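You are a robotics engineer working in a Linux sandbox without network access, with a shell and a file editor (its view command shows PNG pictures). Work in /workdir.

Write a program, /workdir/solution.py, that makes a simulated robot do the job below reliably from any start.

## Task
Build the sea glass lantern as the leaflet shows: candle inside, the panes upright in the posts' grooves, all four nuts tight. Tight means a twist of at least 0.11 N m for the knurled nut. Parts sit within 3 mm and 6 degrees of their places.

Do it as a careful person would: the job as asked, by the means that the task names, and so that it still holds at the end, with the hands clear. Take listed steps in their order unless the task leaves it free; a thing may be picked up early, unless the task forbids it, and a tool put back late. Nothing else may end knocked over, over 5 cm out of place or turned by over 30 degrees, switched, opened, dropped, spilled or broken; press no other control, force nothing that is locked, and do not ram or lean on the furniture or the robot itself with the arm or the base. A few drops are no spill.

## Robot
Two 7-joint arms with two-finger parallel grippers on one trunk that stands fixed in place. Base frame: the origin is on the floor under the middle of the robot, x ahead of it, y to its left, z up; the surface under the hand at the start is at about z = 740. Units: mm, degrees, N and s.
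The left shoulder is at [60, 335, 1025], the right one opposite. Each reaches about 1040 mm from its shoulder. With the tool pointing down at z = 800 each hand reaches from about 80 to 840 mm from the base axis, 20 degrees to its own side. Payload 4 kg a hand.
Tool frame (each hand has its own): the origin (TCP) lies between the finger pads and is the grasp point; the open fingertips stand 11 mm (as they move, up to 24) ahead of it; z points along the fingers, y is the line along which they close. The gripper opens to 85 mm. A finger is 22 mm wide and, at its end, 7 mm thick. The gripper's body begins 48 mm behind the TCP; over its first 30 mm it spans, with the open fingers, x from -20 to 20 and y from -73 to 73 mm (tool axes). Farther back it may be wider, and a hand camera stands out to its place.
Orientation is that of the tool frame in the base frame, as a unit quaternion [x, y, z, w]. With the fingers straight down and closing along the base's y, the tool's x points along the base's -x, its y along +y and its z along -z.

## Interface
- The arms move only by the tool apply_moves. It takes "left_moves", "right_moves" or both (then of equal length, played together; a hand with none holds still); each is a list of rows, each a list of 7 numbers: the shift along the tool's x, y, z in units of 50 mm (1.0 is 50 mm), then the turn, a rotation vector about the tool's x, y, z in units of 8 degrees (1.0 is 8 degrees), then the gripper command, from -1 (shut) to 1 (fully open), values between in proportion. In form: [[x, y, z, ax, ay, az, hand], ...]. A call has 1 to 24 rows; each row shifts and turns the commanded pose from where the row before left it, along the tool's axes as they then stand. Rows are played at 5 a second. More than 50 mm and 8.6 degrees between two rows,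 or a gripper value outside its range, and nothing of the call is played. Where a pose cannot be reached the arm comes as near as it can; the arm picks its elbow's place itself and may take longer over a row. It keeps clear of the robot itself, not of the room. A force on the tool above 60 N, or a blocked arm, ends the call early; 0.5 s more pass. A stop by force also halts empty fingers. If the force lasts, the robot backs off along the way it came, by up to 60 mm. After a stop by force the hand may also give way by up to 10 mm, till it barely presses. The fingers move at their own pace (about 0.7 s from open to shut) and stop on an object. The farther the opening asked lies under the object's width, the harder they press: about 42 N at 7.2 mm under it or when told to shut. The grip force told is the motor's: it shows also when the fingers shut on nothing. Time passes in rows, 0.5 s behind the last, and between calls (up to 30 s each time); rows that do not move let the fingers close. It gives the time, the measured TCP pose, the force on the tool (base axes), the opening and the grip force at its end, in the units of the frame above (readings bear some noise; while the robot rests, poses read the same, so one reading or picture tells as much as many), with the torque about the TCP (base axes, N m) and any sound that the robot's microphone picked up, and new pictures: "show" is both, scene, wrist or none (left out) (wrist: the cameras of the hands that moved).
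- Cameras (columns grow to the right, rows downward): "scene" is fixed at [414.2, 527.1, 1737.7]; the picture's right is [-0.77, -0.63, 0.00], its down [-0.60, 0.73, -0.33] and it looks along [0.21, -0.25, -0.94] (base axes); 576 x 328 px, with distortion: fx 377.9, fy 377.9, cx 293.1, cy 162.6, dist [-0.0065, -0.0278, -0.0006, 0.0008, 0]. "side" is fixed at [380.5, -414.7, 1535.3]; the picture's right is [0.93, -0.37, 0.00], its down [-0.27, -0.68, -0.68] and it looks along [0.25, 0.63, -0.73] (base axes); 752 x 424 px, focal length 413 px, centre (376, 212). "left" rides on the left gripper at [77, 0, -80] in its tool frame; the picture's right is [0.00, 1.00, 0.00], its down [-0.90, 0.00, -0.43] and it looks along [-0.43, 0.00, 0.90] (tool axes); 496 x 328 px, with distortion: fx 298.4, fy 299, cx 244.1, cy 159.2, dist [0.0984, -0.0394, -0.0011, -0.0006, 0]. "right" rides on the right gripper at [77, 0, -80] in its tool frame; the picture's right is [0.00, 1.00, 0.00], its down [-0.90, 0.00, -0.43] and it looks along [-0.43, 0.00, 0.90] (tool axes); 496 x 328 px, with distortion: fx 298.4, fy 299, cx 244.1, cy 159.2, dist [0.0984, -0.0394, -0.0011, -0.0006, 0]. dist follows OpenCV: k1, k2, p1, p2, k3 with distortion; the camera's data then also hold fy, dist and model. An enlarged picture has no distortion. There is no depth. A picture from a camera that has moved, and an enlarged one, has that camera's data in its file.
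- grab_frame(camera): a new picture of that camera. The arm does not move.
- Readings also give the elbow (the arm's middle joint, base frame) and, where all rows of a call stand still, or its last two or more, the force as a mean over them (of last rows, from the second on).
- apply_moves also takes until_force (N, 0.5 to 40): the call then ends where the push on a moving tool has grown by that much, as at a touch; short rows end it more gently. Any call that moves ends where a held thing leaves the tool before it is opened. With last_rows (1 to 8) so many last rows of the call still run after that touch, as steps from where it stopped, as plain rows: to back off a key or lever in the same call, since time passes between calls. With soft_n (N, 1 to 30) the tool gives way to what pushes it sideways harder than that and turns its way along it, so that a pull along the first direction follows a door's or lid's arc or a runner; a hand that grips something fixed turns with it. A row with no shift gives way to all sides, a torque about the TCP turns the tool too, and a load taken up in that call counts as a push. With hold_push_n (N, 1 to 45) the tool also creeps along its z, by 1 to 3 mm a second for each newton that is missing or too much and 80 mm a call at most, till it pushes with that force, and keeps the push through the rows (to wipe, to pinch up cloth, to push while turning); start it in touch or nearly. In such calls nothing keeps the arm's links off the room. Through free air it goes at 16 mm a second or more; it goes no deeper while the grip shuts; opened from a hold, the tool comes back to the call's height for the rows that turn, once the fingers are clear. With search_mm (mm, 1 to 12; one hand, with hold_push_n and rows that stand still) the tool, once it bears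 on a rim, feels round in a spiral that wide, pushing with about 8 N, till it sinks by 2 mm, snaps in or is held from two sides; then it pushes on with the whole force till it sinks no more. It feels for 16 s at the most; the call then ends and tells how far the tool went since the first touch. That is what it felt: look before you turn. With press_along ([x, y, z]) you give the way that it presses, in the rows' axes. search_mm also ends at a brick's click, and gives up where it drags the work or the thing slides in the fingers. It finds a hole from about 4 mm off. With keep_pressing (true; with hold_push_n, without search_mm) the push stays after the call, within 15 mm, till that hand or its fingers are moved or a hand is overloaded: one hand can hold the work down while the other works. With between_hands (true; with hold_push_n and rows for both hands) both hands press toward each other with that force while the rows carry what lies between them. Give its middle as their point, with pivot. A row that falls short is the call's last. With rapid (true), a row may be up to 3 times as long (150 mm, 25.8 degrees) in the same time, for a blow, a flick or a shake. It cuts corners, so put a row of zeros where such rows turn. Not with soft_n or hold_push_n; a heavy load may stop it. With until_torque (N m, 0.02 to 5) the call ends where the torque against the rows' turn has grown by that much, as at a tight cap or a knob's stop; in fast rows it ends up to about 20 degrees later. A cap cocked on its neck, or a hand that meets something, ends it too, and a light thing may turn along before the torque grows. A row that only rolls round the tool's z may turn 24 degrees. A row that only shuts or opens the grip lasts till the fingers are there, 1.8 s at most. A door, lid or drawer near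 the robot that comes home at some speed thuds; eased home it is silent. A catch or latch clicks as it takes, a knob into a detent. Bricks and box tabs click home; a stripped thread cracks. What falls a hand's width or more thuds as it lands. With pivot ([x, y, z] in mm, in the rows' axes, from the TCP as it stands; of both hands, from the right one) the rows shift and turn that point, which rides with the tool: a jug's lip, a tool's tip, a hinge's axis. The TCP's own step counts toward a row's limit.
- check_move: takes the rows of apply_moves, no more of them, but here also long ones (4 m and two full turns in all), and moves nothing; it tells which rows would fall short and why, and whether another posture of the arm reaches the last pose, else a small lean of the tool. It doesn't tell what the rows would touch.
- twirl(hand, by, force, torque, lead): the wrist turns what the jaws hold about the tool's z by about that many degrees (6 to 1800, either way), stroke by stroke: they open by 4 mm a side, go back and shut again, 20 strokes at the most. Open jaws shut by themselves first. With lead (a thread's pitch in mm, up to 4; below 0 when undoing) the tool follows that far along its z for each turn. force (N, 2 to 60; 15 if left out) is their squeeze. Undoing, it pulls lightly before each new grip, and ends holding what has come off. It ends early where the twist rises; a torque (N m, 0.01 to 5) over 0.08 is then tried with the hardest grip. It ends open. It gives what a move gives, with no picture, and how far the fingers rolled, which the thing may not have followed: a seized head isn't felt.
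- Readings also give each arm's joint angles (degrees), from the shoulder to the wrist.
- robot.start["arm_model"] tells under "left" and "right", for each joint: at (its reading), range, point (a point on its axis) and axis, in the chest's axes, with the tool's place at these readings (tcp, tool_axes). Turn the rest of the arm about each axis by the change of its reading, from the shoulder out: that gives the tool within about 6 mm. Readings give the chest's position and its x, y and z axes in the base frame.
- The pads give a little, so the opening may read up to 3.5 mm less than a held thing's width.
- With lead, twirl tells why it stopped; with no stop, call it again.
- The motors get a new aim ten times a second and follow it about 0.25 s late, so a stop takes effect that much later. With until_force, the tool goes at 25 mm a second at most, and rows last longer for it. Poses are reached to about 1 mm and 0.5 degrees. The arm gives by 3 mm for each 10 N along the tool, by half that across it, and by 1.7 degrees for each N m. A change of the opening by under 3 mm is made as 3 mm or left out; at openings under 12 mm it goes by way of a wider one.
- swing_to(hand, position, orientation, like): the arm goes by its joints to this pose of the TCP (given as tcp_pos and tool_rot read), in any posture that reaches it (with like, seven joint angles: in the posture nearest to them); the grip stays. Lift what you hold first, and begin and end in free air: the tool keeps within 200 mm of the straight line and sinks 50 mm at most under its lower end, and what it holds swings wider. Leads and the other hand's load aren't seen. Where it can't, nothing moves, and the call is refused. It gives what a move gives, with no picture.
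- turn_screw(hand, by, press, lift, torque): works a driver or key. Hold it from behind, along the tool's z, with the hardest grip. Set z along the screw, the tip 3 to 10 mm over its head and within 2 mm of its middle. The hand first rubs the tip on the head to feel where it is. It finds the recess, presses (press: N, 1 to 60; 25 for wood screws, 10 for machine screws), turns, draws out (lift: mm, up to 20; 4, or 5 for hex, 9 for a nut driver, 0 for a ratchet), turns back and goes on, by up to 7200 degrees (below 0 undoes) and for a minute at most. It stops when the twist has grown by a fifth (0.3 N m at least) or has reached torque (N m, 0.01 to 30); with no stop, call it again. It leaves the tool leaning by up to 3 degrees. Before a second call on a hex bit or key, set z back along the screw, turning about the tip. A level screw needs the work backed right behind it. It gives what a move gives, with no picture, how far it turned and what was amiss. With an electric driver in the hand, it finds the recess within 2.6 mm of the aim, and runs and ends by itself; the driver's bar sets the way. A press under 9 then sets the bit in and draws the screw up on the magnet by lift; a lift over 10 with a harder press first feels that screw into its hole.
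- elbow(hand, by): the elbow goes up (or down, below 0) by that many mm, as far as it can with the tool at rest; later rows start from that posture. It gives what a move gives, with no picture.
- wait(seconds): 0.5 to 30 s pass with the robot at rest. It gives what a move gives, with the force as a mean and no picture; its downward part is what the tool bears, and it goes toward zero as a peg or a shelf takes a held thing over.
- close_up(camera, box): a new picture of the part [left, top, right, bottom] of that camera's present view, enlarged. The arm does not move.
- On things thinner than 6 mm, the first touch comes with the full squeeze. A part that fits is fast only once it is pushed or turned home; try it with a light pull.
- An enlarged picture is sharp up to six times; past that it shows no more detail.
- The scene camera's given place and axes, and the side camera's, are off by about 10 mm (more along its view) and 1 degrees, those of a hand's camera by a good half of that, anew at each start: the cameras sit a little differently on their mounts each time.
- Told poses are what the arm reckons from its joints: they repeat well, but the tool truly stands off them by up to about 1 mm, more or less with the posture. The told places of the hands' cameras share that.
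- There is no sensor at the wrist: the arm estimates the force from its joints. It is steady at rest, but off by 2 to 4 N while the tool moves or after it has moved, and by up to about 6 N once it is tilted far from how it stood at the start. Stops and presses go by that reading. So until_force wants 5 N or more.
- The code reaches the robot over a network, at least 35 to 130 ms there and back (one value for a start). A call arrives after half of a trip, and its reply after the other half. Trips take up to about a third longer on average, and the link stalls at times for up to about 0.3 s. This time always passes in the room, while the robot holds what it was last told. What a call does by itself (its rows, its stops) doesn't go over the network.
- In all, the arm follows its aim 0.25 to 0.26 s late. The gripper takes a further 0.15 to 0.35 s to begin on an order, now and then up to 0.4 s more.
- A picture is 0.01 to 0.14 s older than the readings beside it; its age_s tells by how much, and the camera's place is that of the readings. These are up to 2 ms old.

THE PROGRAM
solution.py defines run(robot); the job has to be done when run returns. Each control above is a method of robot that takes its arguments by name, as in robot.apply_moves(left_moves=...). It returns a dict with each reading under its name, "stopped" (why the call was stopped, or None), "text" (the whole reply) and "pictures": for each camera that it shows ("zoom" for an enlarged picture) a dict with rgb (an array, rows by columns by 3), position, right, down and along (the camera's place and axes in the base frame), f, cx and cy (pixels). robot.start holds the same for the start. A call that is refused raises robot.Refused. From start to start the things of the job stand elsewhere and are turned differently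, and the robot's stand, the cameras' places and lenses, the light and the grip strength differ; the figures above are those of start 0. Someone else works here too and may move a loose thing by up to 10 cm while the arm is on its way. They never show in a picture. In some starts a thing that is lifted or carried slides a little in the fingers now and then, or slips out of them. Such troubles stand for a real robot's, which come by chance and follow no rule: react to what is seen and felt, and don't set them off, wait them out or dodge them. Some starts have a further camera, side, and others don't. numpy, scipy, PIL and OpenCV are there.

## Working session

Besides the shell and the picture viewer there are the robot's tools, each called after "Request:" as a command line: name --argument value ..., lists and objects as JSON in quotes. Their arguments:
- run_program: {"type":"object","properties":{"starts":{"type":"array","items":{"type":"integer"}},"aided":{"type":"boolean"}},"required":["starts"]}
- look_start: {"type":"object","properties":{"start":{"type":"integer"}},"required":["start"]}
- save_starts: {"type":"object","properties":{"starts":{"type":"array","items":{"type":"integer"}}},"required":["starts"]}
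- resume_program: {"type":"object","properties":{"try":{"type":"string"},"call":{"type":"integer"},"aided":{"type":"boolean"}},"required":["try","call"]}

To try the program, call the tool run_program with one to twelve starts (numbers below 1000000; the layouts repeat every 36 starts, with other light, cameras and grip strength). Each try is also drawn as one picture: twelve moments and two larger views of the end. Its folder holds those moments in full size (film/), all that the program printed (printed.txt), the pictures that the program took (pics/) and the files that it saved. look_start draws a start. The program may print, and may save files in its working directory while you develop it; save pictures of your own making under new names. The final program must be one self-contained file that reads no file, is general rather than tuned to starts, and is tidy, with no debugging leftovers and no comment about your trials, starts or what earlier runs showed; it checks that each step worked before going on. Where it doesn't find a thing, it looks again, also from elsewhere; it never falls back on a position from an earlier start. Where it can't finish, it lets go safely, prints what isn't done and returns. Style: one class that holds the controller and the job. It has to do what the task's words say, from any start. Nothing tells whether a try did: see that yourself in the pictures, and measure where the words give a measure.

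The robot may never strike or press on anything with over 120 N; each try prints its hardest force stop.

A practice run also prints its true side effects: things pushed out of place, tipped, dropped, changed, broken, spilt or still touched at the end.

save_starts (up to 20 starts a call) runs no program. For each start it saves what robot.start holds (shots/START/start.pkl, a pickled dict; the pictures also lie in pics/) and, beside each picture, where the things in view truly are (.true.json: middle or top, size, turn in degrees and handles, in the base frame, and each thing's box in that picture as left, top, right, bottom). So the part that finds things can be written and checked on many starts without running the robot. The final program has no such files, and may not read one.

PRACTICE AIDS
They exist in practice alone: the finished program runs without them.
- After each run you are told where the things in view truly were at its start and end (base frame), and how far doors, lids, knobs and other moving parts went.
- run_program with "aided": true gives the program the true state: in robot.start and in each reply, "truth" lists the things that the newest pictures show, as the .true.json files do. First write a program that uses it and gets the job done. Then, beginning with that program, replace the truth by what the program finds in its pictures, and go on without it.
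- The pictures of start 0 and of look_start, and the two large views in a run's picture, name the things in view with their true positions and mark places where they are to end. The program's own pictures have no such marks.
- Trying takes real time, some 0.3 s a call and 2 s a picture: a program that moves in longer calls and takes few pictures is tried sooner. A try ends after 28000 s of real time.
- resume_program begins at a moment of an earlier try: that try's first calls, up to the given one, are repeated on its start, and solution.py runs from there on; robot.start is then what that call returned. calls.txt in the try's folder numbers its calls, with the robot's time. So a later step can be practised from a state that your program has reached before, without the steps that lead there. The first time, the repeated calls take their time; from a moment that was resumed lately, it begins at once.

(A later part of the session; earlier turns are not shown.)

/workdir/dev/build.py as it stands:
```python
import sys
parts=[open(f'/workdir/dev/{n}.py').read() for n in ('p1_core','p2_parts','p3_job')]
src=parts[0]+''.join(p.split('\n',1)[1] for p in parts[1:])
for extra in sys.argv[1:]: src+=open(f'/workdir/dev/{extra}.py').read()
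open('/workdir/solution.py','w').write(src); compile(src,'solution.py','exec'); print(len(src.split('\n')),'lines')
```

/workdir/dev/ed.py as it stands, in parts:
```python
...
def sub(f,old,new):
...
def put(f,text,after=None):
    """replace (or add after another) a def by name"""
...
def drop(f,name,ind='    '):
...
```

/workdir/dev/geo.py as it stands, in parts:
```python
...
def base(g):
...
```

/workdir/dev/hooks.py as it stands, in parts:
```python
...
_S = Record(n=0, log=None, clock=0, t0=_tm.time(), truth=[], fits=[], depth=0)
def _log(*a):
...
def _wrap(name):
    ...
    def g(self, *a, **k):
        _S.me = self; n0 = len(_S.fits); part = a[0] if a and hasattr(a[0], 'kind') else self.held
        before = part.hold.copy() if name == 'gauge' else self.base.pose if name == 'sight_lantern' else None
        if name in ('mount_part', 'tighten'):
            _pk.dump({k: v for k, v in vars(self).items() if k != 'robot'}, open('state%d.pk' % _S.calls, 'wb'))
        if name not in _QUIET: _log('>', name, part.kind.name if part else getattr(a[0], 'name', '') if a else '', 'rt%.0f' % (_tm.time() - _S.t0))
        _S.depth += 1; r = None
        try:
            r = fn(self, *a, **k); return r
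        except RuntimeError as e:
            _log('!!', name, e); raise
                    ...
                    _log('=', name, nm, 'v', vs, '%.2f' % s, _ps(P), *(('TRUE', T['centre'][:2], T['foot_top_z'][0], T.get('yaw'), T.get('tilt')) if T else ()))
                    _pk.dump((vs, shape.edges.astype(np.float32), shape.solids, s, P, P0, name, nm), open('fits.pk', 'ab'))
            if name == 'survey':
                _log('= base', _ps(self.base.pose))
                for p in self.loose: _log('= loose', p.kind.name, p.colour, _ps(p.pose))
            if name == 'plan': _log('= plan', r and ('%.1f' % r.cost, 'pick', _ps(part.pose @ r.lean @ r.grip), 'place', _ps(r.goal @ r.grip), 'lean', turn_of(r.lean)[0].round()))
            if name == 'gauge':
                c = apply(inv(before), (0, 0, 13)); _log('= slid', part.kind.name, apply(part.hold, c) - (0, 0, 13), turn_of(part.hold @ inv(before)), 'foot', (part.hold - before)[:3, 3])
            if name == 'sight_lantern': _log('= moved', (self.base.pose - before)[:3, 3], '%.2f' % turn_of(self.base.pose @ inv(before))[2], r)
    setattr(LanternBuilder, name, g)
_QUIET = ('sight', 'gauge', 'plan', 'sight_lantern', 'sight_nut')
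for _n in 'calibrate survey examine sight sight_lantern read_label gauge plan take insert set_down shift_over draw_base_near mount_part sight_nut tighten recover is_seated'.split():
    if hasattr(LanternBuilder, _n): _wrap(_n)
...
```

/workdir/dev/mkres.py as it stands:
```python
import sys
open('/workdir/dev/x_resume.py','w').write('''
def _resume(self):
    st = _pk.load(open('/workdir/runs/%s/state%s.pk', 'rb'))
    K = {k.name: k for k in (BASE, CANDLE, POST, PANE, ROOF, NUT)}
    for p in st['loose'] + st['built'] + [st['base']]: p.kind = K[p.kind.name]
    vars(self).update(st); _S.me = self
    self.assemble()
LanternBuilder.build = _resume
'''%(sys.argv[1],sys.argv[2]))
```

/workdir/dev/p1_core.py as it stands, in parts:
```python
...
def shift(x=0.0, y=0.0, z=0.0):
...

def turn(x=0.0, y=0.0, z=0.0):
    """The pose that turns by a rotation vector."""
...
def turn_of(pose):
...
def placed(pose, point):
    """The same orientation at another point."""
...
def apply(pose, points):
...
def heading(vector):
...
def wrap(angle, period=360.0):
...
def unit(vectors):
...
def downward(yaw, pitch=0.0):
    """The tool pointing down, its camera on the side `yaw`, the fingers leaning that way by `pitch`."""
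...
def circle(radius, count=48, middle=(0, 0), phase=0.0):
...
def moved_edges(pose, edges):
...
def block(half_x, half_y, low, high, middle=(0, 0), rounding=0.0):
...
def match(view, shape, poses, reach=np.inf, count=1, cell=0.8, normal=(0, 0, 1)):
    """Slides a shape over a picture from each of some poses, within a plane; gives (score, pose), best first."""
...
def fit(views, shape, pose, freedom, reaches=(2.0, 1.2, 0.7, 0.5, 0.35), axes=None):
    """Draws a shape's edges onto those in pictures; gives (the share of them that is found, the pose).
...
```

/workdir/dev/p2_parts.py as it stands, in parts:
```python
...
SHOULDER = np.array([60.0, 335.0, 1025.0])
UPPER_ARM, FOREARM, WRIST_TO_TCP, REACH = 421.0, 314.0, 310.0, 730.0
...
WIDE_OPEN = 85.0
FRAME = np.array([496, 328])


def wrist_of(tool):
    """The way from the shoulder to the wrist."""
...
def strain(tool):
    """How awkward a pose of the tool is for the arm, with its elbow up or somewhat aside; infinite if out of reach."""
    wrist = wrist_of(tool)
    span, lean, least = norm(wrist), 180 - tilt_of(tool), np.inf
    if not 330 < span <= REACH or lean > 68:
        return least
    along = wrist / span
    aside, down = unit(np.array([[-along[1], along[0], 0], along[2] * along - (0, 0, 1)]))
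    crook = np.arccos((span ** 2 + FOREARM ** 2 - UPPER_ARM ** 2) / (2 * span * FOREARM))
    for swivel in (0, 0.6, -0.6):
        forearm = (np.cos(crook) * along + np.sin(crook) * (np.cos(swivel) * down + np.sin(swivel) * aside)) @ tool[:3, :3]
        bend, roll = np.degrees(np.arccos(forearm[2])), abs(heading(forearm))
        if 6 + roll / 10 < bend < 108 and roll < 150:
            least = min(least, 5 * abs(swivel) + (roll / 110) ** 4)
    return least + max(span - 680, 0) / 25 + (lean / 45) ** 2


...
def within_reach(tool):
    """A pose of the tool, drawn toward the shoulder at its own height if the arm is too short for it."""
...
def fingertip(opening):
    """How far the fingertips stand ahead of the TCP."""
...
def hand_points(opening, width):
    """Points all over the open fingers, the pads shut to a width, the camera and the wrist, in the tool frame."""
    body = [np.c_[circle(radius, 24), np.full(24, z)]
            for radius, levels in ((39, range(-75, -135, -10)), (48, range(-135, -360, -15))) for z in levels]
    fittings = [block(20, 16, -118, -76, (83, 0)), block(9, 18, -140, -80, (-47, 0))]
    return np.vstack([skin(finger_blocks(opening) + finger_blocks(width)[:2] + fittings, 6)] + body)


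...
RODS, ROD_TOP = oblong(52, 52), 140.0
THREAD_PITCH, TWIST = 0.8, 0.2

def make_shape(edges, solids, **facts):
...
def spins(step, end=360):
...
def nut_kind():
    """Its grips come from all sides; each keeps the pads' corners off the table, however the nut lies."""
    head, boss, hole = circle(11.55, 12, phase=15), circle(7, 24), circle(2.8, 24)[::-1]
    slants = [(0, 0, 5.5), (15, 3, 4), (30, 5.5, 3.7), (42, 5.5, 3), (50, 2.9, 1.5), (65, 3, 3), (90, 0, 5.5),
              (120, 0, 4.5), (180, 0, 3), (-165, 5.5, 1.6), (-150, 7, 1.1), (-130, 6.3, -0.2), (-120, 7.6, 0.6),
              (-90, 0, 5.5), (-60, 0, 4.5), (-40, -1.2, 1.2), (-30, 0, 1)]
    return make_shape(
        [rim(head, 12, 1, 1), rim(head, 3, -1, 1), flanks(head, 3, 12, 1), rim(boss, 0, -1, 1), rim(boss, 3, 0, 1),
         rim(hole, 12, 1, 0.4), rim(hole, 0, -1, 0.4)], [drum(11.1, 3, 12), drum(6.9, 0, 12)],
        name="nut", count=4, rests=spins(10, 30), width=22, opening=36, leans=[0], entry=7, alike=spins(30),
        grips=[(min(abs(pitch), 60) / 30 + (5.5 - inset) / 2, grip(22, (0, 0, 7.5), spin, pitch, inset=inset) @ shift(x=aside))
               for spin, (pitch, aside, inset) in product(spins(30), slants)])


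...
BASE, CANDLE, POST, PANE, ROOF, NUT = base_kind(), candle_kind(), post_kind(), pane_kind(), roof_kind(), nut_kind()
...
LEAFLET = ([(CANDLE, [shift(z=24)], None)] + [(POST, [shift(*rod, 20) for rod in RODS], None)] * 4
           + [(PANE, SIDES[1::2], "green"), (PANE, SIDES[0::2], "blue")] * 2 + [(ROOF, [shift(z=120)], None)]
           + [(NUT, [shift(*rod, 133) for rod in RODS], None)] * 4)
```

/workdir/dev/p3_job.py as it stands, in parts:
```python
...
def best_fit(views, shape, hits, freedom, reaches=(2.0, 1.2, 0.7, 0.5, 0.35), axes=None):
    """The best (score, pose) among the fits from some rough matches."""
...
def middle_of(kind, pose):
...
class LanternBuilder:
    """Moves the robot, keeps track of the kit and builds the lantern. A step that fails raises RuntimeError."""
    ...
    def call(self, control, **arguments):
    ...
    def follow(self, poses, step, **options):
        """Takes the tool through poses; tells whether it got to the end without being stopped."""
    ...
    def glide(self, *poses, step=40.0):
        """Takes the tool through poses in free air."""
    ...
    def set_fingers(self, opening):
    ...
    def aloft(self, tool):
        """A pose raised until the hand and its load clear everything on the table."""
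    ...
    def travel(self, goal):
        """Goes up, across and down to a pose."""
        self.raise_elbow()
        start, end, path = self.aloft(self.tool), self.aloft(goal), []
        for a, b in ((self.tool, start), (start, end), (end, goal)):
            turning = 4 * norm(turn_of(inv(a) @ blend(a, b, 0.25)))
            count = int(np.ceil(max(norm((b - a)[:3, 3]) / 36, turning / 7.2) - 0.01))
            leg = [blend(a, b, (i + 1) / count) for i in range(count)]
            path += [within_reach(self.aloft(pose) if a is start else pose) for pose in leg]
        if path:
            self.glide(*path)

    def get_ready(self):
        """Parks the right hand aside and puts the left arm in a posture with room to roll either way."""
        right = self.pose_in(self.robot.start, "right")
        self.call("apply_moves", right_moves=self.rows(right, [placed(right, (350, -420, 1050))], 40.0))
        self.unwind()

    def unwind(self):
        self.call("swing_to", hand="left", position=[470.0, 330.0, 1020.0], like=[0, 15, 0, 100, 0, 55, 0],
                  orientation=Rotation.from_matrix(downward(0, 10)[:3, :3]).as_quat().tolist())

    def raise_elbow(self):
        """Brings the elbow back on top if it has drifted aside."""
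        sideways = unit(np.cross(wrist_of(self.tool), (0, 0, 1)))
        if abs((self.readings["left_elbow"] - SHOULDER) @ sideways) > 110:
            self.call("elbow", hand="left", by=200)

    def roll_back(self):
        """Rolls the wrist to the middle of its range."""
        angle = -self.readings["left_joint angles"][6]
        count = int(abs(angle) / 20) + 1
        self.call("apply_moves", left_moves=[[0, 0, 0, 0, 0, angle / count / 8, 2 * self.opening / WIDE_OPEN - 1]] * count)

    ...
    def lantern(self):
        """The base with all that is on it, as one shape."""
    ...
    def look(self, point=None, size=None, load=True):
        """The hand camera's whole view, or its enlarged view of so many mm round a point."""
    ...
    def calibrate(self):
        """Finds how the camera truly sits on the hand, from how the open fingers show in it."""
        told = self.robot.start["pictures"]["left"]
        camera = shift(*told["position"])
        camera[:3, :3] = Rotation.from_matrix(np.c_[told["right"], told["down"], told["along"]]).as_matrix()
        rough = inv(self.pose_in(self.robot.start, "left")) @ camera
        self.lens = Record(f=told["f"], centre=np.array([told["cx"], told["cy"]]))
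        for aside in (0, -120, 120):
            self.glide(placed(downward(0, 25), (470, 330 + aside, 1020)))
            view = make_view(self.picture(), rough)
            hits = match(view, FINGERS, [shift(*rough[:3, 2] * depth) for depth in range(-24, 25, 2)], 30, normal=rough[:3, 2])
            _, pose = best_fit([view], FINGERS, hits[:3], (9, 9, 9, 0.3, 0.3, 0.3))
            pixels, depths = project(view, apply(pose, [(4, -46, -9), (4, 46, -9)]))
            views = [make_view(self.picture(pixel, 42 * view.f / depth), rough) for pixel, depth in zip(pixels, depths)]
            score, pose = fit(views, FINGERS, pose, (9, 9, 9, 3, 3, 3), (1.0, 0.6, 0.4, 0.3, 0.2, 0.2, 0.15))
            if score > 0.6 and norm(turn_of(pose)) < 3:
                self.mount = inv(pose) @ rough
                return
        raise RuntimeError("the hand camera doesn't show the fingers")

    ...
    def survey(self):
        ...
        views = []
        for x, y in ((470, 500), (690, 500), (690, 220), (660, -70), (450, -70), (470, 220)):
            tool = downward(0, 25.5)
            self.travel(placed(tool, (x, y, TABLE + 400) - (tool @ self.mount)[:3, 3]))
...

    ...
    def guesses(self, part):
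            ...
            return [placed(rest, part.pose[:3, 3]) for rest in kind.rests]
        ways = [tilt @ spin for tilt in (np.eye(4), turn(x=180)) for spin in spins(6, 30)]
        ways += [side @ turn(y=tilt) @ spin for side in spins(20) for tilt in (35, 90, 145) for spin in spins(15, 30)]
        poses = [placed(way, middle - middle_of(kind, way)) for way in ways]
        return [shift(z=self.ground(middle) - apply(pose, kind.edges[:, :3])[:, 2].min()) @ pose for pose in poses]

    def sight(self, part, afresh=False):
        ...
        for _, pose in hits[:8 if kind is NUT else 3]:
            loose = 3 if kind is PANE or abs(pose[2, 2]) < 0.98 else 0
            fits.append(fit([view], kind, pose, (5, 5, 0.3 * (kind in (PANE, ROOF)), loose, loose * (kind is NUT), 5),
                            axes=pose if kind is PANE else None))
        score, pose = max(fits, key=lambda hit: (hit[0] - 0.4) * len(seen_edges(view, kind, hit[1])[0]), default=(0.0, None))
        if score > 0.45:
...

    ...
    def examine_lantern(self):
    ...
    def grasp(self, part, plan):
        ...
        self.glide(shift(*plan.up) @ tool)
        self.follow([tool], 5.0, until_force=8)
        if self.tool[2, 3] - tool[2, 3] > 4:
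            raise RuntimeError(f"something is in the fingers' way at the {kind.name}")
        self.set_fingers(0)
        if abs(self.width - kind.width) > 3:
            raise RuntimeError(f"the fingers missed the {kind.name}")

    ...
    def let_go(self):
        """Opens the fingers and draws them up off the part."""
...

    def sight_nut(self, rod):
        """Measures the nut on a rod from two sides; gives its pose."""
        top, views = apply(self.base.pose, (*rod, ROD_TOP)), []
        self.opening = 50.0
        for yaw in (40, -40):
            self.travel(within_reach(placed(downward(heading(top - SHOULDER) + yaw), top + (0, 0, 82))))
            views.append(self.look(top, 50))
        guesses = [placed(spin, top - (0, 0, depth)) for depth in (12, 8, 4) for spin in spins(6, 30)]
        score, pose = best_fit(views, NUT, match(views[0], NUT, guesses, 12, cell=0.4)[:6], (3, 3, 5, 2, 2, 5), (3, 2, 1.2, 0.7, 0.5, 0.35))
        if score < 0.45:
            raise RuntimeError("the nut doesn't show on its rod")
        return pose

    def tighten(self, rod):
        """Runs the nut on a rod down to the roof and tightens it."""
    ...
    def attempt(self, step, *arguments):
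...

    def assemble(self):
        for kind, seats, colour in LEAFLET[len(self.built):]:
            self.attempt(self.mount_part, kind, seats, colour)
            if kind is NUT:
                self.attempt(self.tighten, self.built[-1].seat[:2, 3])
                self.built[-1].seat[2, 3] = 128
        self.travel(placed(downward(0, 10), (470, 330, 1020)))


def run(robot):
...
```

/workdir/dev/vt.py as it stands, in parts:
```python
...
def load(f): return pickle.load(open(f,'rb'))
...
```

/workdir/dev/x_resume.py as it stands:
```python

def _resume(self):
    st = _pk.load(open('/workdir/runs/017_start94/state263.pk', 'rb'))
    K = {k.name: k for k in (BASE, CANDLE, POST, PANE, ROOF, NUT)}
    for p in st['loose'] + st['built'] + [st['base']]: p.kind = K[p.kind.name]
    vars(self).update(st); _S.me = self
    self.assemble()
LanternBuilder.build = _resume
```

```bash
cd /workdir && cp -r dev dev_bak_017 && cd dev && python3 - <<'E'
from ed import *
# hand model
sub(B,'''    body = [np.c_[circle(radius, 24), np.full(24, z)]
            for radius, levels in ((39, range(-75, -135, -10)), (48, range(-135, -360, -15))) for z in levels]
''','''    rings = [(25, -75), (32, -75)] + [(39, z) for z in range(-75, -135, -8)] + [(48, z) for z in range(-135, -360, -15)]
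    body = [np.c_[circle(radius, 32), np.full(32, z)] for radius, z in rings]
''')
sub(B,"fittings = [block(20, 16, -118, -76, (83, 0)), block(9, 18, -140, -80, (-47, 0))]",
      "fittings = [block(20, 25, -75, -48), block(20, 16, -118, -76, (83, 0)), block(9, 18, -140, -80, (-47, 0))]")
# near zone
sub(B,"    return least + max(span - 680, 0) / 25 + (lean / 45) ** 2",
      "    cramp = max(FOREARM + 90 - norm(wrist - (0, 0, UPPER_ARM)), 0)\n    return least + cramp / 15 + max(span - 680, 0) / 25 + (lean / 45) ** 2")
# round nut
sub(B,"head, boss, hole = circle(11.55, 12, phase=15), circle(7, 24), circle(2.8, 24)[::-1]","head, boss, hole = circle(11.3, 36), circle(7, 24), circle(2.8, 24)[::-1]")
sub(B,'name="nut", count=4, rests=spins(10, 30)','name="nut", count=4, rests=[np.eye(4)]')
sub(C,'''        ways = [tilt @ spin for tilt in (np.eye(4), turn(x=180)) for spin in spins(6, 30)]
        ways += [side @ turn(y=tilt) @ spin for side in spins(20) for tilt in (35, 90, 145) for spin in spins(15, 30)]
''','''        ways = [turn(), turn(y=180)] + [side @ turn(y=tilt) for side in spins(10) for tilt in (35, 90, 145)]
''')
sub(C,'''            loose = 3 if kind is PANE or abs(pose[2, 2]) < 0.98 else 0
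            fits.append(fit([view], kind, pose, (5, 5, 0.3 * (kind in (PANE, ROOF)), loose, loose * (kind is NUT), 5),
                            axes=pose if kind is PANE else None))
''','''            aslant = 0.1 < abs(pose[2, 2]) < 0.98
            freedom = (5, 5, 0.3 * (kind in (PANE, ROOF)), 3 * (kind is PANE), 3 * aslant, 5)
            pivot = pose[:3, 3] if kind is PANE else middle_of(kind, pose)
            fits.append(fit([view], kind, pose, freedom, axes=placed(turn(z=heading(pose[:3, 1]) - 90), pivot)))
''')
sub(C,"(350, -420, 1050)","(300, -560, 1080)")
sub(C,'''        for x, y in ((470, 500), (690, 500), (690, 220), (660, -70), (450, -70), (470, 220)):
            tool = downward(0, 25.5)''','''        for x, y, yaw in ((480, 500, -50), (690, 500, 0), (690, 220, 0), (660, -70, 0), (450, -70, 0), (470, 220, 50)):
            tool = downward(yaw, 25.5)''')
put(C,'''
    def raise_elbow(self):
        """Brings the elbow back on top if it has drifted aside, and the arm into its usual posture if it has left that."""
        joints = self.readings["left_joint angles"]
        if joints[1] < 0 or abs(joints[2]) > 95:
            self.unwind()
        elif abs((self.readings["left_elbow"] - SHOULDER) @ unit(np.cross(wrist_of(self.tool), (0, 0, 1)))) > 110:
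            self.call("elbow", hand="left", by=200)
''')
put(C,'''
    def unwind(self):
        """Lifts the hand well clear and swings the arm into a posture with room to roll either way."""
        self.follow([within_reach(shift(z=rise) @ self.aloft(self.tool)) for rise in (0, 50)], 30.0)
        rest = shift(z=50) @ self.aloft(REST)
        self.call("swing_to", hand="left", position=rest[:3, 3].tolist(), like=[0, 20, 0, 90, 0, 60, 0],
                  orientation=Rotation.from_matrix(rest[:3, :3]).as_quat().tolist())
''')
sub(B,"FRAME = np.array([496, 328])","FRAME = np.array([496, 328])\nREST = placed(downward(0, 10), (520, 330, 980))")
sub(C,"self.glide(placed(downward(0, 25), (470, 330 + aside, 1020)))","self.glide(placed(downward(0, 18), (530, 330 + aside, 1020)))")
sub(C,"        self.travel(placed(downward(0, 10), (470, 330, 1020)))\n","        self.travel(shift(-60, 0, 40) @ REST)\n")
put(C,'''
    def sight_nut(self, rod):
        """Measures the nut on a rod from two sides; gives its pose."""
        top, views = apply(self.base.pose, (*rod, ROD_TOP)), []
        self.opening = 50.0
        for yaw in (40, -40):
            self.travel(within_reach(placed(downward(heading(top - SHOULDER) + yaw), top + (0, 0, 82))))
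            views.append(self.look(top, 50))
        guesses = [shift(*top - (0, 0, depth)) for depth in (12, 8, 4)]
        score, pose = best_fit(views, NUT, match(views[0], NUT, guesses, 12, cell=0.4), (3, 3, 5, 2, 2, 0), (3, 2, 1.2, 0.7, 0.5))
        if score < 0.45:
            raise RuntimeError("the nut doesn't show on its rod")
        return pose
''')
drop(C,'roll_back')
put(C,'''
    def roll_to(self, angle, step=23.0, **options):
        """Rolls the tool till the wrist's last joint is at an angle; tells whether it got there without being stopped."""
        way = angle - self.readings["left_joint angles"][6]
        count = int(abs(way) / step) + 1
        row = [0, 0, 0, 0, 0, way / count / 8, 2 * self.opening / WIDE_OPEN - 1]
        return not self.call("apply_moves", left_moves=[row] * count, **options)["stopped"]
''',after='raise_elbow')
E
cd ..; ls runs/017_start41/state* | tr '\n' ' '; grep -n "mount_part nut" runs/017_start41/log.txt; python3 -c "
import pickle; s=pickle.load(open('shots/0/start.pkl','rb')); print([j['range'] for j in s['arm_model']['left']['joints']] if 'joints' in s['arm_model']['left'] else s['arm_model']['left'])"
```

```text
runs/017_start41/state109.pk runs/017_start41/state130.pk runs/017_start41/state151.pk runs/017_start41/state173.pk runs/017_start41/state194.pk runs/017_start41/state216.pk runs/017_start41/state238.pk runs/017_start41/state262.pk runs/017_start41/state27.pk runs/017_start41/state285.pk runs/017_start41/state318.pk runs/017_start41/state46.pk runs/017_start41/state67.pk runs/017_start41/state88.pk 297: 360.4 > mount_part nut rt508
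325: 396.0 > mount_part nut rt552
352: 426.8 > mount_part nut rt594
389: 467.4 > mount_part nut rt654
{'at': [-3.27, 11.74, 31.64, 102.16, -6.63, 67.96, -143.15], 'range': [[-175.0, 175.0], [-126.0, 126.0], [-175.0, 175.0], [2.0, 145.0], [-175.0, 175.0], [-117.0, 117.0], [-175.0, 175.0]], 'point': [[60.0, 330.0, -128.4], [59.7, 335.4, 0.0], [102.1, 344.2, 206.0], [148.4, 341.4, 411.3], [306.5, 452.0, 332.3], [385.1, 510.8, 292.5], [385.2, 510.6, 125.1]], 'axis': [[0.0, 0.0, -1.0], [-0.057, 0.9984, 0.0], [0.2031, 0.0116, 0.9791], [-0.5614, 0.8207, 0.1067], [0.7415, 0.556, -0.3756], [-0.6, 0.8, -0.0003], [-0.0001, -0.0005, -1.0]], 'slides': [False, False, False, False, False, False, False], 'tcp': [385.2, 510.5, -17.0], 'tool_axes': [[-1.0, -0.0004, 0.0001], [-0.0004, 1.0, -0.0005], [-0.0001, -0.0005, -1.0]]}
```

```bash
cd /workdir && python3 dev/mkres.py 017_start41 318 && cat > dev/x_p.py <<'E'

def _nut(self, top):
    self.look(top, 50)
    t = min([t for t in _S.truth if 'nut' in t['name']], key=lambda t: norm(np.array(t['centre']) - top))
    b = [(t['centre'][:2], t['yaw']) for t in _S.truth if 'base' in t['name']]
    return t['foot_top_z'][0], t.get('yaw'), t.get('tilt'), b
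def _p(self):
    for k, part in enumerate([p for p in self.built if p.kind is NUT][:2]):
        rod = part.seat[:2, 3]; nut = self.sight_nut(rod); top = middle_of(NUT, nut)
        tool = placed(downward(heading(top - SHOULDER)), (*top[:2], self.base.pose[2, 3] + 133.5 + fingertip(22)))
        self.opening = 32.0
        self.glide(shift(z=18) @ tool); self.glide(tool, step=10.0)
        for i in range(11):
            self.set_fingers(32); self.roll_to(-135); e = (self.tool - tool)[:3, 3]; self.set_fingers(0); w = self.width
            free = self.roll_to(135, until_torque=0.15)
            print(i, e, w, free, self.readings['left_joint angles'][6], self.readings['left_contact_force'], self.readings['left_ft_torque'][2], _nut(self, top), _S.clock)
            if not free: break
        if k == 0 and not free:
            for tq in (0.05, 0.1, 0.15, 0.2, 0.3, 0.45):
                j = self.readings['left_joint angles'][6]
                if tq == 0.05: self.set_fingers(32); self.roll_to(j - 45 * round((j - 20) / 45)); self.set_fingers(0); j0 = self.readings['left_joint angles'][6]
                self.roll_to(j0 - 110); self.roll_to(j0 - 80, 5.0)
                free = self.roll_to(j0 + 60, 6.0, until_torque=tq)
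                print(' tq', tq, free, round(self.readings['left_joint angles'][6] - j0), self.readings['left_ft_torque'][2], self.width, _nut(self, top))
        self.set_fingers(32); self.glide(shift(z=50) @ self.tool); self.roll_to(0)
LanternBuilder.assemble = _p
E
python3 dev/build.py hooks x_resume x_p
```

```text
1286 lines
```

Request:
resume_program --try "017_start41" --call 318 --aided true

```text
start 41: the program ran to its end; ended at 559 s after 56 calls; force stops 0; side effects: none; picture: runs/020_start41/film.png
truly, at the start (base frame, mm): lantern base middle [664.0, 329.0, 822.0], turned 88.0 degrees; flameless candle middle [651.0, 181.0, 781.0], turned -177.0 degrees; grooved post middle [591.0, 459.0, 802.0], turned -90.0 degrees; grooved post middle [661.0, 459.0, 802.0], turned -90.0 degrees; grooved post middle [731.0, 459.0, 802.0], turned -90.0 degrees; grooved post middle [801.0, 459.0, 802.0], turned -90.0 degrees; blue glass pane middle [731.0, 594.0, 799.0], turned -90.0 degrees; green glass pane middle [661.0, 594.0, 799.0], turned -90.0 degrees; green glass pane middle [801.0, 594.0, 799.0], turned -90.0 degrees; blue glass pane middle [591.0, 594.0, 799.0], turned -90.0 degrees; lantern roof middle [766.0, 39.0, 793.0], turned -90.0 degrees; knurled nut middle [481.0, 132.0, 746.0], turned 81.0 degrees; knurled nut middle [551.0, 11.0, 758.0], turned 63.0 degrees; knurled nut middle [470.0, 39.0, 746.0], turned 141.0 degrees; knurled nut middle [533.0, -95.0, 746.0], turned -174.0 degrees
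truly, at the end (base frame, mm): lantern base middle [664.0, 330.0, 822.0], turned 88.0 degrees; flameless candle middle [664.0, 330.0, 805.0], turned 178.0 degrees; grooved post middle [716.0, 381.0, 822.0], turned -90.0 degrees; grooved post middle [714.0, 277.0, 822.0], turned -92.0 degrees; grooved post middle [610.0, 279.0, 822.0], turned -91.0 degrees; grooved post middle [612.0, 384.0, 822.0], turned -91.0 degrees; blue glass pane middle [611.0, 332.0, 823.0], turned 89.0 degrees; green glass pane middle [662.0, 278.0, 823.0], turned 178.0 degrees; green glass pane middle [663.0, 382.0, 823.0], turned 178.0 degrees; blue glass pane middle [716.0, 330.0, 823.0], turned -91.0 degrees; lantern roof middle [663.0, 331.0, 901.0], turned 89.0 degrees; knurled nut middle [481.0, 132.0, 746.0], turned 81.0 degrees; knurled nut middle [610.0, 280.0, 891.0], turned 83.0 degrees; knurled nut middle [713.0, 277.0, 891.0], turned 128.0 degrees; knurled nut middle [612.0, 384.0, 890.0], turned -117.0 degrees; lantern work board middle [696.0, 294.0, 757.0], turned -90.0 degrees
0 [0.19 0.05 0.77] 21.7 False -63.7 [-0.1, 0.0, -0.3] 0.14 (885.0, -105.0, 0, [([664.0, 330.0], 89.0)]) 483.0
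 tq 0.05 False -73 -0.02 21.3 (885.0, 10.0, 1, [([664.0, 330.0], 89.0)])
 tq 0.1 False -76 0.07 21.3 (885.0, 14.0, 0, [([664.0, 330.0], 89.0)])
 tq 0.15 True 47 0.02 21.3 (884.0, -120.0, 0, [([664.0, 330.0], 89.0)])
 tq 0.2 True 48 0.22 21.3 (884.0, -119.0, 0, [([664.0, 330.0], 88.0)])
 tq 0.3 True 49 0.08 21.3 (884.0, -119.0, 0, [([664.0, 330.0], 88.0)])
 tq 0.45 True 49 0.1 21.3 (884.0, -117.0, 0, [([664.0, 330.0], 88.0)])
0 [-0.21 -0.69  0.77] 22.8 False -77.8 [-0.5, 2.1, 0.3] 0.16 (885.0, 83.0, 0, [([664.0, 330.0], 88.0)]) 555.3
clock 559.2 real 439 pics 12
```

```bash
cd /workdir && sed -i 's/until_torque=0.15/until_torque=0.35/; s/(0.05, 0.1, 0.15, 0.2, 0.3, 0.45)/(0.2, 0.25, 0.3, 0.4, 0.5, 0.7)/; s/tq == 0.05/tq == 0.2/' dev/x_p.py && python3 dev/build.py hooks x_resume x_p
```

```text
1286 lines
```

Request:
resume_program --try "017_start41" --call 318 --aided true

```text
start 41: the program ran to its end; ended at 699 s after 128 calls; force stops 0; side effects: none; picture: runs/021_start41/film.png
truly, at the start (base frame, mm): lantern base middle [664.0, 329.0, 822.0], turned 88.0 degrees; flameless candle middle [651.0, 181.0, 781.0], turned -177.0 degrees; grooved post middle [591.0, 459.0, 802.0], turned -90.0 degrees; grooved post middle [661.0, 459.0, 802.0], turned -90.0 degrees; grooved post middle [731.0, 459.0, 802.0], turned -90.0 degrees; grooved post middle [801.0, 459.0, 802.0], turned -90.0 degrees; blue glass pane middle [731.0, 594.0, 799.0], turned -90.0 degrees; green glass pane middle [661.0, 594.0, 799.0], turned -90.0 degrees; green glass pane middle [801.0, 594.0, 799.0], turned -90.0 degrees; blue glass pane middle [591.0, 594.0, 799.0], turned -90.0 degrees; lantern roof middle [766.0, 39.0, 793.0], turned -90.0 degrees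; knurled nut middle [481.0, 132.0, 746.0], turned 81.0 degrees; knurled nut middle [551.0, 11.0, 758.0], turned 63.0 degrees; knurled nut middle [470.0, 39.0, 746.0], turned 141.0 degrees; knurled nut middle [533.0, -95.0, 746.0], turned -174.0 degrees
truly, at the end (base frame, mm): lantern base middle [663.0, 331.0, 822.0], turned 88.0 degrees; grooved post middle [716.0, 381.0, 822.0], turned -91.0 degrees; grooved post middle [713.0, 277.0, 822.0], turned -93.0 degrees; grooved post middle [608.0, 281.0, 822.0], turned -92.0 degrees; grooved post middle [612.0, 385.0, 822.0], turned -92.0 degrees; blue glass pane middle [611.0, 334.0, 823.0], turned 88.0 degrees; green glass pane middle [661.0, 279.0, 823.0], turned 178.0 degrees; green glass pane middle [663.0, 383.0, 823.0], turned 178.0 degrees; blue glass pane middle [715.0, 330.0, 823.0], turned -92.0 degrees; lantern roof middle [663.0, 331.0, 901.0], turned 88.0 degrees; knurled nut middle [481.0, 132.0, 746.0], turned 81.0 degrees; knurled nut middle [608.0, 281.0, 886.0], turned 111.0 degrees; knurled nut middle [712.0, 277.0, 891.0], turned 127.0 degrees; knurled nut middle [612.0, 385.0, 886.0], turned -86.0 degrees; lantern work board middle [696.0, 294.0, 757.0], turned -90.0 degrees; lantern leaflet middle [965.0, 280.0, 873.0], turned -90.0 degrees
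0 [1.06 0.03 0.87] 21.7 True 54.7 [-1.2, 0.6, -0.8] 0.12 (884.0, 67.0, 0, [([664.0, 331.0], 88.0)]) 484.7
1 [ 0.76 -0.37  0.27] 22.4 True 62.3 [-2.1, 0.7, 0.3] -0.02 (884.0, -120.0, 0, [([664.0, 331.0], 88.0)]) 494.0
2 [ 0.66  1.03 -0.13] 22.8 True 61.1 [-1.2, 2.0, 0.5] 0.12 (883.0, 45.0, 0, [([663.0, 332.0], 88.0)]) 503.7
3 [1.06 0.03 0.27] 22.4 True 61.8 [-1.8, 2.4, 1.6] 0.06 (883.0, -161.0, 0, [([664.0, 332.0], 88.0)]) 513.5
4 [ 0.56 -0.37 -0.53] 22.8 True 61.2 [-3.7, 3.0, 0.2] 0.2 (882.0, 4.0, 0, [([664.0, 331.0], 88.0)]) 522.8
5 [ 0.46 -0.67 -0.13] 22.8 True 60.7 [-1.5, 2.1, 0.8] 0.11 (882.0, 167.0, 0, [([664.0, 331.0], 88.0)]) 531.3
6 [ 0.66 -0.37 -0.23] 21.3 True 61.1 [-4.0, 4.8, 0.8] 0.02 (882.0, -28.0, 0, [([664.0, 331.0], 88.0)]) 540.5
7 [0.76 0.23 0.17] 22.8 True 61.5 [-5.1, 1.6, -1.0] 0.12 (881.0, 136.0, 0, [([664.0, 331.0], 88.0)]) 550.1
8 [ 0.56 -0.27  0.07] 22.4 True 61.2 [-1.8, 2.4, 0.6] 0.05 (881.0, -62.0, 0, [([664.0, 331.0], 88.0)]) 559.0
9 [ 0.56  0.13 -0.13] 21.3 True 61.1 [-3.5, 2.1, 0.4] -0.02 (880.0, 108.0, 0, [([664.0, 331.0], 88.0)]) 567.2
10 [ 0.56  0.93 -0.23] 22.8 True 61.1 [-2.1, 3.7, -0.4] 0.15 (880.0, -85.0, 0, [([664.0, 331.0], 88.0)]) 578.0
0 [-0.26 -0.01  0.17] 21.7 True 68.1 [-4.2, -1.0, 0.2] 0.04 (884.0, -83.0, 0, [([663.0, 331.0], 88.0)]) 601.1
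1 [ 0.34 -0.41  1.17] 22.8 True 62.1 [-0.6, 3.5, -0.7] 0.04 (884.0, 71.0, 0, [([663.0, 330.0], 88.0)]) 610.8
2 [-0.26  1.49  0.47] 21.3 True 60.4 [-5.0, -1.7, 0.8] -0.03 (884.0, -128.0, 0, [([663.0, 331.0], 88.0)]) 621.1
3 [-0.16 -0.91  1.07] 22.8 True 61.3 [-3.6, -1.1, -0.1] 0.02 (883.0, 36.0, 0, [([664.0, 330.0], 89.0)]) 630.5
4 [ 0.34 -0.31  1.17] 22.8 True 60.5 [-5.7, -2.9, -0.2] 0.06 (883.0, -160.0, 0, [([663.0, 331.0], 88.0)]) 638.6
5 [ 0.24 -0.71  0.47] 21.3 True 61.1 [-3.7, -0.8, 0.0] 0.17 (882.0, 6.0, 0, [([663.0, 331.0], 88.0)]) 647.6
6 [ 0.44 -0.21  0.97] 22.8 True 60.5 [-5.5, 0.3, 1.3] 0.06 (882.0, 171.0, 0, [([663.0, 331.0], 88.0)]) 657.3
7 [-0.06 -1.01  0.77] 22.4 True 60.3 [-4.1, -2.3, 0.2] 0.1 (881.0, -27.0, 0, [([664.0, 331.0], 88.0)]) 666.6
8 [-0.36 -0.21  0.67] 21.3 True 59.9 [-2.5, 2.4, 0.3] 0.17 (881.0, 143.0, 0, [([663.0, 331.0], 88.0)]) 676.9
9 [ 0.14 -0.91  1.07] 22.8 True 61.0 [-5.2, -1.5, 0.3] 0.07 (880.0, -52.0, 0, [([663.0, 331.0], 88.0)]) 686.3
10 [-0.46 -0.51  0.57] 22.8 True 60.6 [-5.1, -0.4, 0.8] 0.31 (880.0, 111.0, 0, [([663.0, 331.0], 88.0)]) 695.2
clock 699.2 real 365 pics 26
```

```bash
cd /workdir/dev && python3 - <<'E'
from ed import *
put(C,'''
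    def roll_to(self, angle, step=23.0, **options):
        """Rolls the upright tool to an angle clockwise from facing outward; tells whether it got there unstopped."""
        way = angle - wrap(heading(wrist_of(self.tool)) - heading(self.tool[:3, 0]))
        count = int(abs(way) / step) + 1
        row = [0, 0, 0, 0, 0, way / count / 8, 2 * self.opening / WIDE_OPEN - 1]
        return not self.call("apply_moves", left_moves=[row] * count, **options)["stopped"]
''')
E
cd ..; cat > dev/x_p.py <<'E'

def _nut(self, top):
    self.look(top, 50)
    t = min([t for t in _S.truth if 'nut' in t['name']], key=lambda t: norm(np.array(t['centre']) - top))
    b = [(t['centre'][:2], t['yaw']) for t in _S.truth if 'base' in t['name']]
    return t['foot_top_z'][0], t.get('yaw'), b
def _p(self):
    R = lambda: round(wrap(heading(wrist_of(self.tool)) - heading(self.tool[:3, 0])))
    for k, part in enumerate([p for p in self.built if p.kind is NUT][2:]):
        rod = part.seat[:2, 3]; nut = self.sight_nut(rod); top = middle_of(NUT, nut)
        tool = placed(downward(heading(top - SHOULDER)), (*top[:2], self.base.pose[2, 3] + 133.5 + fingertip(22)))
        self.opening = 32.0
        self.glide(shift(z=18) @ tool); self.glide(tool, step=10.0)
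        for i in range(11):
            self.set_fingers(32); self.roll_to(-157.5); e = (self.tool - tool)[:3, 3]; J = np.round(self.readings['left_joint angles']); self.set_fingers(0); w = self.width
            free = self.roll_to(157.5, until_torque=0.4)
            print(i, e, w, free, R(), self.readings['left_contact_force'], self.readings['left_ft_torque'][2], _nut(self, top), _S.clock)
            if i == 3: print(J, np.round(self.readings['left_joint angles']))
            if not free: break
        self.set_fingers(32); self.roll_to(20); self.set_fingers(0); print(_nut(self, top))
        for tq in (0.2, 0.25, 0.3, 0.4, 0.5, 0.7):
            self.roll_to(R() - 110); self.set_fingers(32); self.roll_to(-90); self.set_fingers(0); y0 = _nut(self, top)[1]
            free = self.roll_to(95, 8.0, until_torque=tq)
            print(' tq', tq, free, 'from', y0, 'rolled', R() + 90, self.readings['left_ft_torque'][2], self.width, _nut(self, top), self.readings['text'].count('crack'))
        self.set_fingers(32); self.glide(shift(z=50) @ self.tool); self.roll_to(0)
LanternBuilder.assemble = _p
E
python3 dev/build.py hooks x_resume x_p
```

```text
1286 lines
```

Request:
resume_program --try "017_start41" --call 318 --aided true

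```text
start 41: the program ran to its end; ended at 652 s after 90 calls; force stops 0; side effects: none; picture: runs/022_start41/film.png
truly, at the start (base frame, mm): lantern base middle [664.0, 329.0, 822.0], turned 88.0 degrees; flameless candle middle [651.0, 181.0, 781.0], turned -177.0 degrees; grooved post middle [591.0, 459.0, 802.0], turned -90.0 degrees; grooved post middle [661.0, 459.0, 802.0], turned -90.0 degrees; grooved post middle [731.0, 459.0, 802.0], turned -90.0 degrees; grooved post middle [801.0, 459.0, 802.0], turned -90.0 degrees; blue glass pane middle [731.0, 594.0, 799.0], turned -90.0 degrees; green glass pane middle [661.0, 594.0, 799.0], turned -90.0 degrees; green glass pane middle [801.0, 594.0, 799.0], turned -90.0 degrees; blue glass pane middle [591.0, 594.0, 799.0], turned -90.0 degrees; lantern roof middle [766.0, 39.0, 793.0], turned -90.0 degrees; knurled nut middle [481.0, 132.0, 746.0], turned 81.0 degrees; knurled nut middle [551.0, 11.0, 758.0], turned 63.0 degrees; knurled nut middle [470.0, 39.0, 746.0], turned 141.0 degrees; knurled nut middle [533.0, -95.0, 746.0], turned -174.0 degrees
truly, at the end (base frame, mm): lantern base middle [664.0, 330.0, 822.0], turned 88.0 degrees; flameless candle middle [664.0, 330.0, 805.0], turned 177.0 degrees; grooved post middle [717.0, 381.0, 822.0], turned -90.0 degrees; grooved post middle [714.0, 277.0, 822.0], turned -92.0 degrees; grooved post middle [610.0, 279.0, 822.0], turned -92.0 degrees; grooved post middle [612.0, 384.0, 822.0], turned -91.0 degrees; blue glass pane middle [612.0, 332.0, 823.0], turned 89.0 degrees; green glass pane middle [663.0, 278.0, 823.0], turned 178.0 degrees; green glass pane middle [664.0, 382.0, 823.0], turned 178.0 degrees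; blue glass pane middle [716.0, 330.0, 823.0], turned -91.0 degrees; lantern roof middle [664.0, 331.0, 901.0], turned 89.0 degrees; knurled nut middle [481.0, 132.0, 746.0], turned 81.0 degrees; knurled nut middle [610.0, 280.0, 891.0], turned 135.0 degrees; knurled nut middle [714.0, 277.0, 886.0], turned 83.0 degrees; knurled nut middle [613.0, 384.0, 891.0], turned -72.0 degrees; lantern work board middle [696.0, 294.0, 757.0], turned -90.0 degrees
0 [-0.62  0.07 -0.53] 21.3 True 157 [-1.4, 2.0, -1.1] 0.07 (884.0, 175.0, [([664.0, 330.0], 89.0)]) 489.1
1 [-0.62 -0.63 -0.13] 21.3 True 157 [-0.4, 0.2, -0.9] 0.11 (883.0, -140.0, [([664.0, 330.0], 89.0)]) 504.2
2 [-0.22 -0.73 -0.63] 21.3 True 157 [-0.6, 0.9, -0.5] 0.18 (883.0, -94.0, [([664.0, 330.0], 89.0)]) 520.2
3 [-0.22 -0.13 -0.33] 21.3 True 157 [-1.2, 1.6, -2.4] 0.12 (882.0, -50.0, [([664.0, 330.0], 88.0)]) 534.4
[  20.   60.   52.   44.  -43.   89. -139.] [-10.  63. -52.  42.  44.  89. 141.]
4 [ 0.18 -0.23 -0.23] 21.3 True 157 [-0.3, 0.3, 1.6] 0.11 (881.0, -4.0, [([664.0, 330.0], 88.0)]) 549.0
5 [-0.32  0.17 -0.53] 21.3 True 157 [-1.5, 0.1, 0.5] 0.09 (880.0, 41.0, [([664.0, 330.0], 88.0)]) 562.7
6 [-0.12 -0.33 -0.63] 21.3 False 155 [0.5, 0.4, 0.2] -0.01 (880.0, 88.0, [([664.0, 331.0], 89.0)]) 577.1
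(880.0, 88.0, [([664.0, 331.0], 89.0)])
 tq 0.2 False from -163.0 rolled 40 0.05 21.3 (880.0, 157.0, [([664.0, 331.0], 89.0)]) 0
 tq 0.25 False from -92.0 rolled 184 0.04 21.3 (880.0, 104.0, [([664.0, 331.0], 89.0)]) 0
 tq 0.3 False from -146.0 rolled 157 -0.2 21.3 (880.0, 85.0, [([664.0, 331.0], 89.0)]) 0
 tq 0.4 False from -164.0 rolled 107 -0.03 21.3 (880.0, 91.0, [([664.0, 330.0], 89.0)]) 0
 tq 0.5 False from -162.0 rolled 114 0.02 21.3 (880.0, 84.0, [([664.0, 330.0], 88.0)]) 0
 tq 0.7 False from -168.0 rolled 120 0.17 22.0 (880.0, 83.0, [([664.0, 330.0], 88.0)]) 0
clock 652.2 real 295 pics 22
```

```bash
cd /workdir/dev && python3 - <<'E'
from ed import *
sub(B,"THREAD_PITCH, TWIST = 0.8, 0.2","NUT_LOOSE, NUT_HOME, THREAD_PITCH, TWIST = 133.0, 128.0, 0.8, 0.4")
sub(B,"shift(*rod, 133)","shift(*rod, NUT_LOOSE)")
put(C,'''
    def stroke(self, angle, step):
        """Takes a new hold of the nut between the fingers and turns it on; tells whether the twist stopped it."""
        self.set_fingers(32)
        self.roll_to(-angle / 2)
        self.set_fingers(0)
        if abs(self.width - NUT.width) > 3:
            raise RuntimeError("the fingers missed the nut on its rod")
        return not self.roll_to(angle / 2, step, until_torque=TWIST)
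''',after='sight_nut')
put(C,'''
    def tighten(self, part):
        """Runs a nut down its rod, fast and then slowly, till it resists twice in a row or the pads slip round it."""
        nut = self.sight_nut(part)
        for _ in range(3):
            tool = placed(downward(heading(nut[:3, 3] - SHOULDER)), nut[:3, 3])
            tool[2, 3] = self.base.pose[2, 3] + NUT_LOOSE + fingertip(NUT.width)
            self.opening = 32.0
            self.glide(shift(z=20) @ tool)
            self.reach_for(tool, NUT)
            for _ in range(int((part.seat[2, 3] - NUT_HOME - 0.5) / THREAD_PITCH * 360 / 315)):
                if self.stroke(315, 23.0):
                    break
            for _ in range(8):
                if self.stroke(180, 7.6) and self.stroke(45, 4.0):
                    break
            self.let_go()
            self.roll_to(0)
            nut = self.sight_nut(part)
            if part.seat[2, 3] < NUT_HOME + 1.2:
                return
        raise RuntimeError("the nut doesn't run down to the roof")
''')
put(C,'''
    def sight_nut(self, part):
        """Measures a nut on its rod from two sides; notes its height there and gives its pose."""
        top, views = apply(self.base.pose, (*part.seat[:2, 3], ROD_TOP)), []
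        self.opening = 50.0
        for yaw in (40, -40):
            self.travel(within_reach(placed(downward(heading(top - SHOULDER) + yaw), top + (0, 0, 82))))
            views.append(self.look(top, 50))
        guesses = [shift(*top - (0, 0, depth)) for depth in (12, 8, 4)]
        hits = match(views[0], NUT, guesses, 12, cell=0.4)
        score, pose = best_fit(views, NUT, hits, (3, 3, 5, 2, 2, 0), (3, 2, 1.2, 0.7, 0.5))
        if score < 0.45:
            raise RuntimeError("the nut doesn't show on its rod")
        part.seat[2, 3] = pose[2, 3] - self.base.pose[2, 3]
        return pose
''')
put(C,'''
    def reach_for(self, tool, kind):
        """Moves the open fingers gently round a part."""
        self.follow([tool], 5.0, until_force=8)
        if self.tool[2, 3] - tool[2, 3] > 4:
            raise RuntimeError(f"something is in the fingers' way at the {kind.name}")
''',after='grasp')
sub(C,'''        self.follow([tool], 5.0, until_force=8)
        if self.tool[2, 3] - tool[2, 3] > 4:
            raise RuntimeError(f"something is in the fingers' way at the {kind.name}")
        self.set_fingers(0)
''','''        self.reach_for(tool, kind)
        self.set_fingers(0)
''')
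put(C,'''
    def sight_built(self, part):
        """Measures how a part on the lantern stands off its seat, from where the hand is; None if it doesn't show."""
        kind, top = part.kind, part.kind.solids[0][2] + part.kind.solids[0][5]
        shape = make_shape([moved_edges(part.seat, kind.edges)], self.lantern().solids)
        axes = shift(*apply(self.base.pose @ part.seat, (0, 0, top)))
        view = self.look(axes[:3, 3], 3 * kind.solids[0][3] + 30)
        tilts = [turn()] + [turn(*way) for way in circle(2, 8) if kind is ROOF]
        guesses = [axes @ tilt @ turn(z=angle) @ inv(axes) @ self.base.pose for tilt in tilts
                   for angle in ((-7, 0, 7) if kind is POST else (0,))]
        freedom = (2, 2, 2, 2, 2, 5) if kind is ROOF else (2, 2, 0.3, 0.5, 0.5, 5 * (kind in (POST, PANE)))
        score, pose = best_fit([view], shape, match(view, shape, guesses, 3, cell=0.5)[:4], freedom, axes=axes)
        return inv(axes) @ pose @ inv(self.base.pose) @ axes if score > 0.4 else None
''',after='sight_lantern')
put(C,'''
    def square_posts(self):
        """Looks whether the panes have twisted any post, and pushes that straight against its rod."""
        for _ in range(4):
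            self.examine_lantern()
            posts = [(part, self.sight_built(part)) for part in self.built if part.kind is POST]
            twisted = [part for part, off in posts if off is not None and abs(turn_of(off)[2]) > 3]
            if not twisted:
                return
            self.opening = 10.0
            for post in twisted:
                faces = [shift(*post.seat[:2, 3], 106 + fingertip(10)) @ spin @ shift(x=20) for spin in spins(90)]
                face, tool = min(((self.base.pose @ face, self.base.pose @ face @ downward(yaw))
                                  for face in faces for yaw in (0, 180) if np.abs(face[:2, 3]).max() > 60),
                                 key=lambda option: strain(option[1]))
                ready = shift(*8 * face[:3, 0]) @ tool
                self.travel(shift(z=25) @ ready)
                self.glide(ready, step=10.0)
                self.follow([tool, tool], 1.5, until_force=6)
                self.glide(ready, shift(z=40) @ ready, step=10.0)
''',after='mount_part')
put(C,'''
    def assemble(self):
        for kind, seats, colour in LEAFLET[len(self.built):]:
            if kind is ROOF:
                self.attempt(self.square_posts)
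            self.attempt(self.mount_part, kind, seats, colour)
            if kind is NUT:
                self.attempt(self.tighten, self.built[-1])
''')
E
python3 - <<'E'
s=open('/workdir/dev/hooks.py').read()
s=s.replace("recover is_seated'","recover is_seated sight_built square_posts'").replace("'sight_lantern', 'sight_nut')","'sight_lantern', 'sight_nut', 'sight_built')")
s=s.replace("            if name == 'sight_lantern':","""            if name == 'sight_built':
                c = (self.base.pose @ part.seat)[:2, 3]; T = [t for t in _S.truth if part.kind.name in t['name'] and norm(t['centre'][:2] - c) < 20]; b = [t['yaw'] for t in _S.truth if 'base' in t['name']]
                _log('= off', part.kind.name, *((None,) if r is None else (r[:3, 3], turn_of(r))), 'TRUE', [(t['foot_top_z'][0], wrap(t['yaw'] - b[0], 90), t['tilt']) for t in T if b])
            if name == 'sight_lantern':""")
open('/workdir/dev/hooks.py','w').write(s)
E
cd ..; python3 dev/mkres.py 017_start94 242; cat > dev/x_p.py <<'E'

def _p(self):
    self.sight_built(self.built[-1]); self.square_posts()
LanternBuilder.assemble = _p
E
python3 dev/build.py hooks x_resume x_p
```

```text
1316 lines
```

Request:
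resume_program --try "017_start94" --call 242 --aided true

```text
start 94: the program ran to its end; ended at 395 s after 9 calls; force stops 0; side effects: none; picture: runs/023_start94/film.png
truly, at the start (base frame, mm): lantern base middle [592.0, 249.0, 822.0], turned -170.0 degrees; flameless candle middle [645.0, 118.0, 781.0], turned 102.0 degrees; grooved post middle [541.0, 409.0, 802.0], turned -90.0 degrees; grooved post middle [611.0, 409.0, 802.0], turned -90.0 degrees; grooved post middle [681.0, 409.0, 802.0], turned -90.0 degrees; grooved post middle [751.0, 409.0, 802.0], turned -90.0 degrees; blue glass pane middle [681.0, 544.0, 799.0], turned -90.0 degrees; green glass pane middle [611.0, 544.0, 799.0], turned -90.0 degrees; green glass pane middle [751.0, 544.0, 799.0], turned -90.0 degrees; blue glass pane middle [541.0, 544.0, 799.0], turned -90.0 degrees; lantern roof middle [716.0, -11.0, 793.0], turned -90.0 degrees; knurled nut middle [447.0, 220.0, 746.0], turned -10.0 degrees; knurled nut middle [591.0, -155.0, 746.0], turned 15.0 degrees; knurled nut middle [496.0, -147.0, 746.0], turned 6.0 degrees; knurled nut middle [400.0, 78.0, 746.0], turned 38.0 degrees
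truly, at the end (base frame, mm): lantern base middle [593.0, 249.0, 822.0], turned -169.0 degrees; flameless candle middle [594.0, 248.0, 805.0], turned 53.0 degrees; grooved post middle [531.0, 290.0, 822.0], turned -73.0 degrees; grooved post middle [635.0, 309.0, 822.0], turned -79.0 degrees; grooved post middle [654.0, 207.0, 822.0], turned -80.0 degrees; grooved post middle [551.0, 187.0, 822.0], turned -78.0 degrees; blue glass pane middle [584.0, 301.0, 823.0], turned -170.0 degrees; green glass pane middle [644.0, 259.0, 823.0], turned 100.0 degrees; green glass pane middle [541.0, 238.0, 823.0], turned 100.0 degrees; blue glass pane middle [603.0, 198.0, 823.0], turned -169.0 degrees; lantern roof middle [716.0, -11.0, 793.0], turned -90.0 degrees; knurled nut middle [447.0, 220.0, 746.0], turned -10.0 degrees; knurled nut middle [591.0, -155.0, 746.0], turned 15.0 degrees; knurled nut middle [496.0, -147.0, 746.0], turned 6.0 degrees; knurled nut middle [400.0, 78.0, 746.0], turned 38.0 degrees; lantern work board middle [646.0, 244.0, 757.0], turned -90.0 degrees
clock 394.2 real 257 pics 8
```

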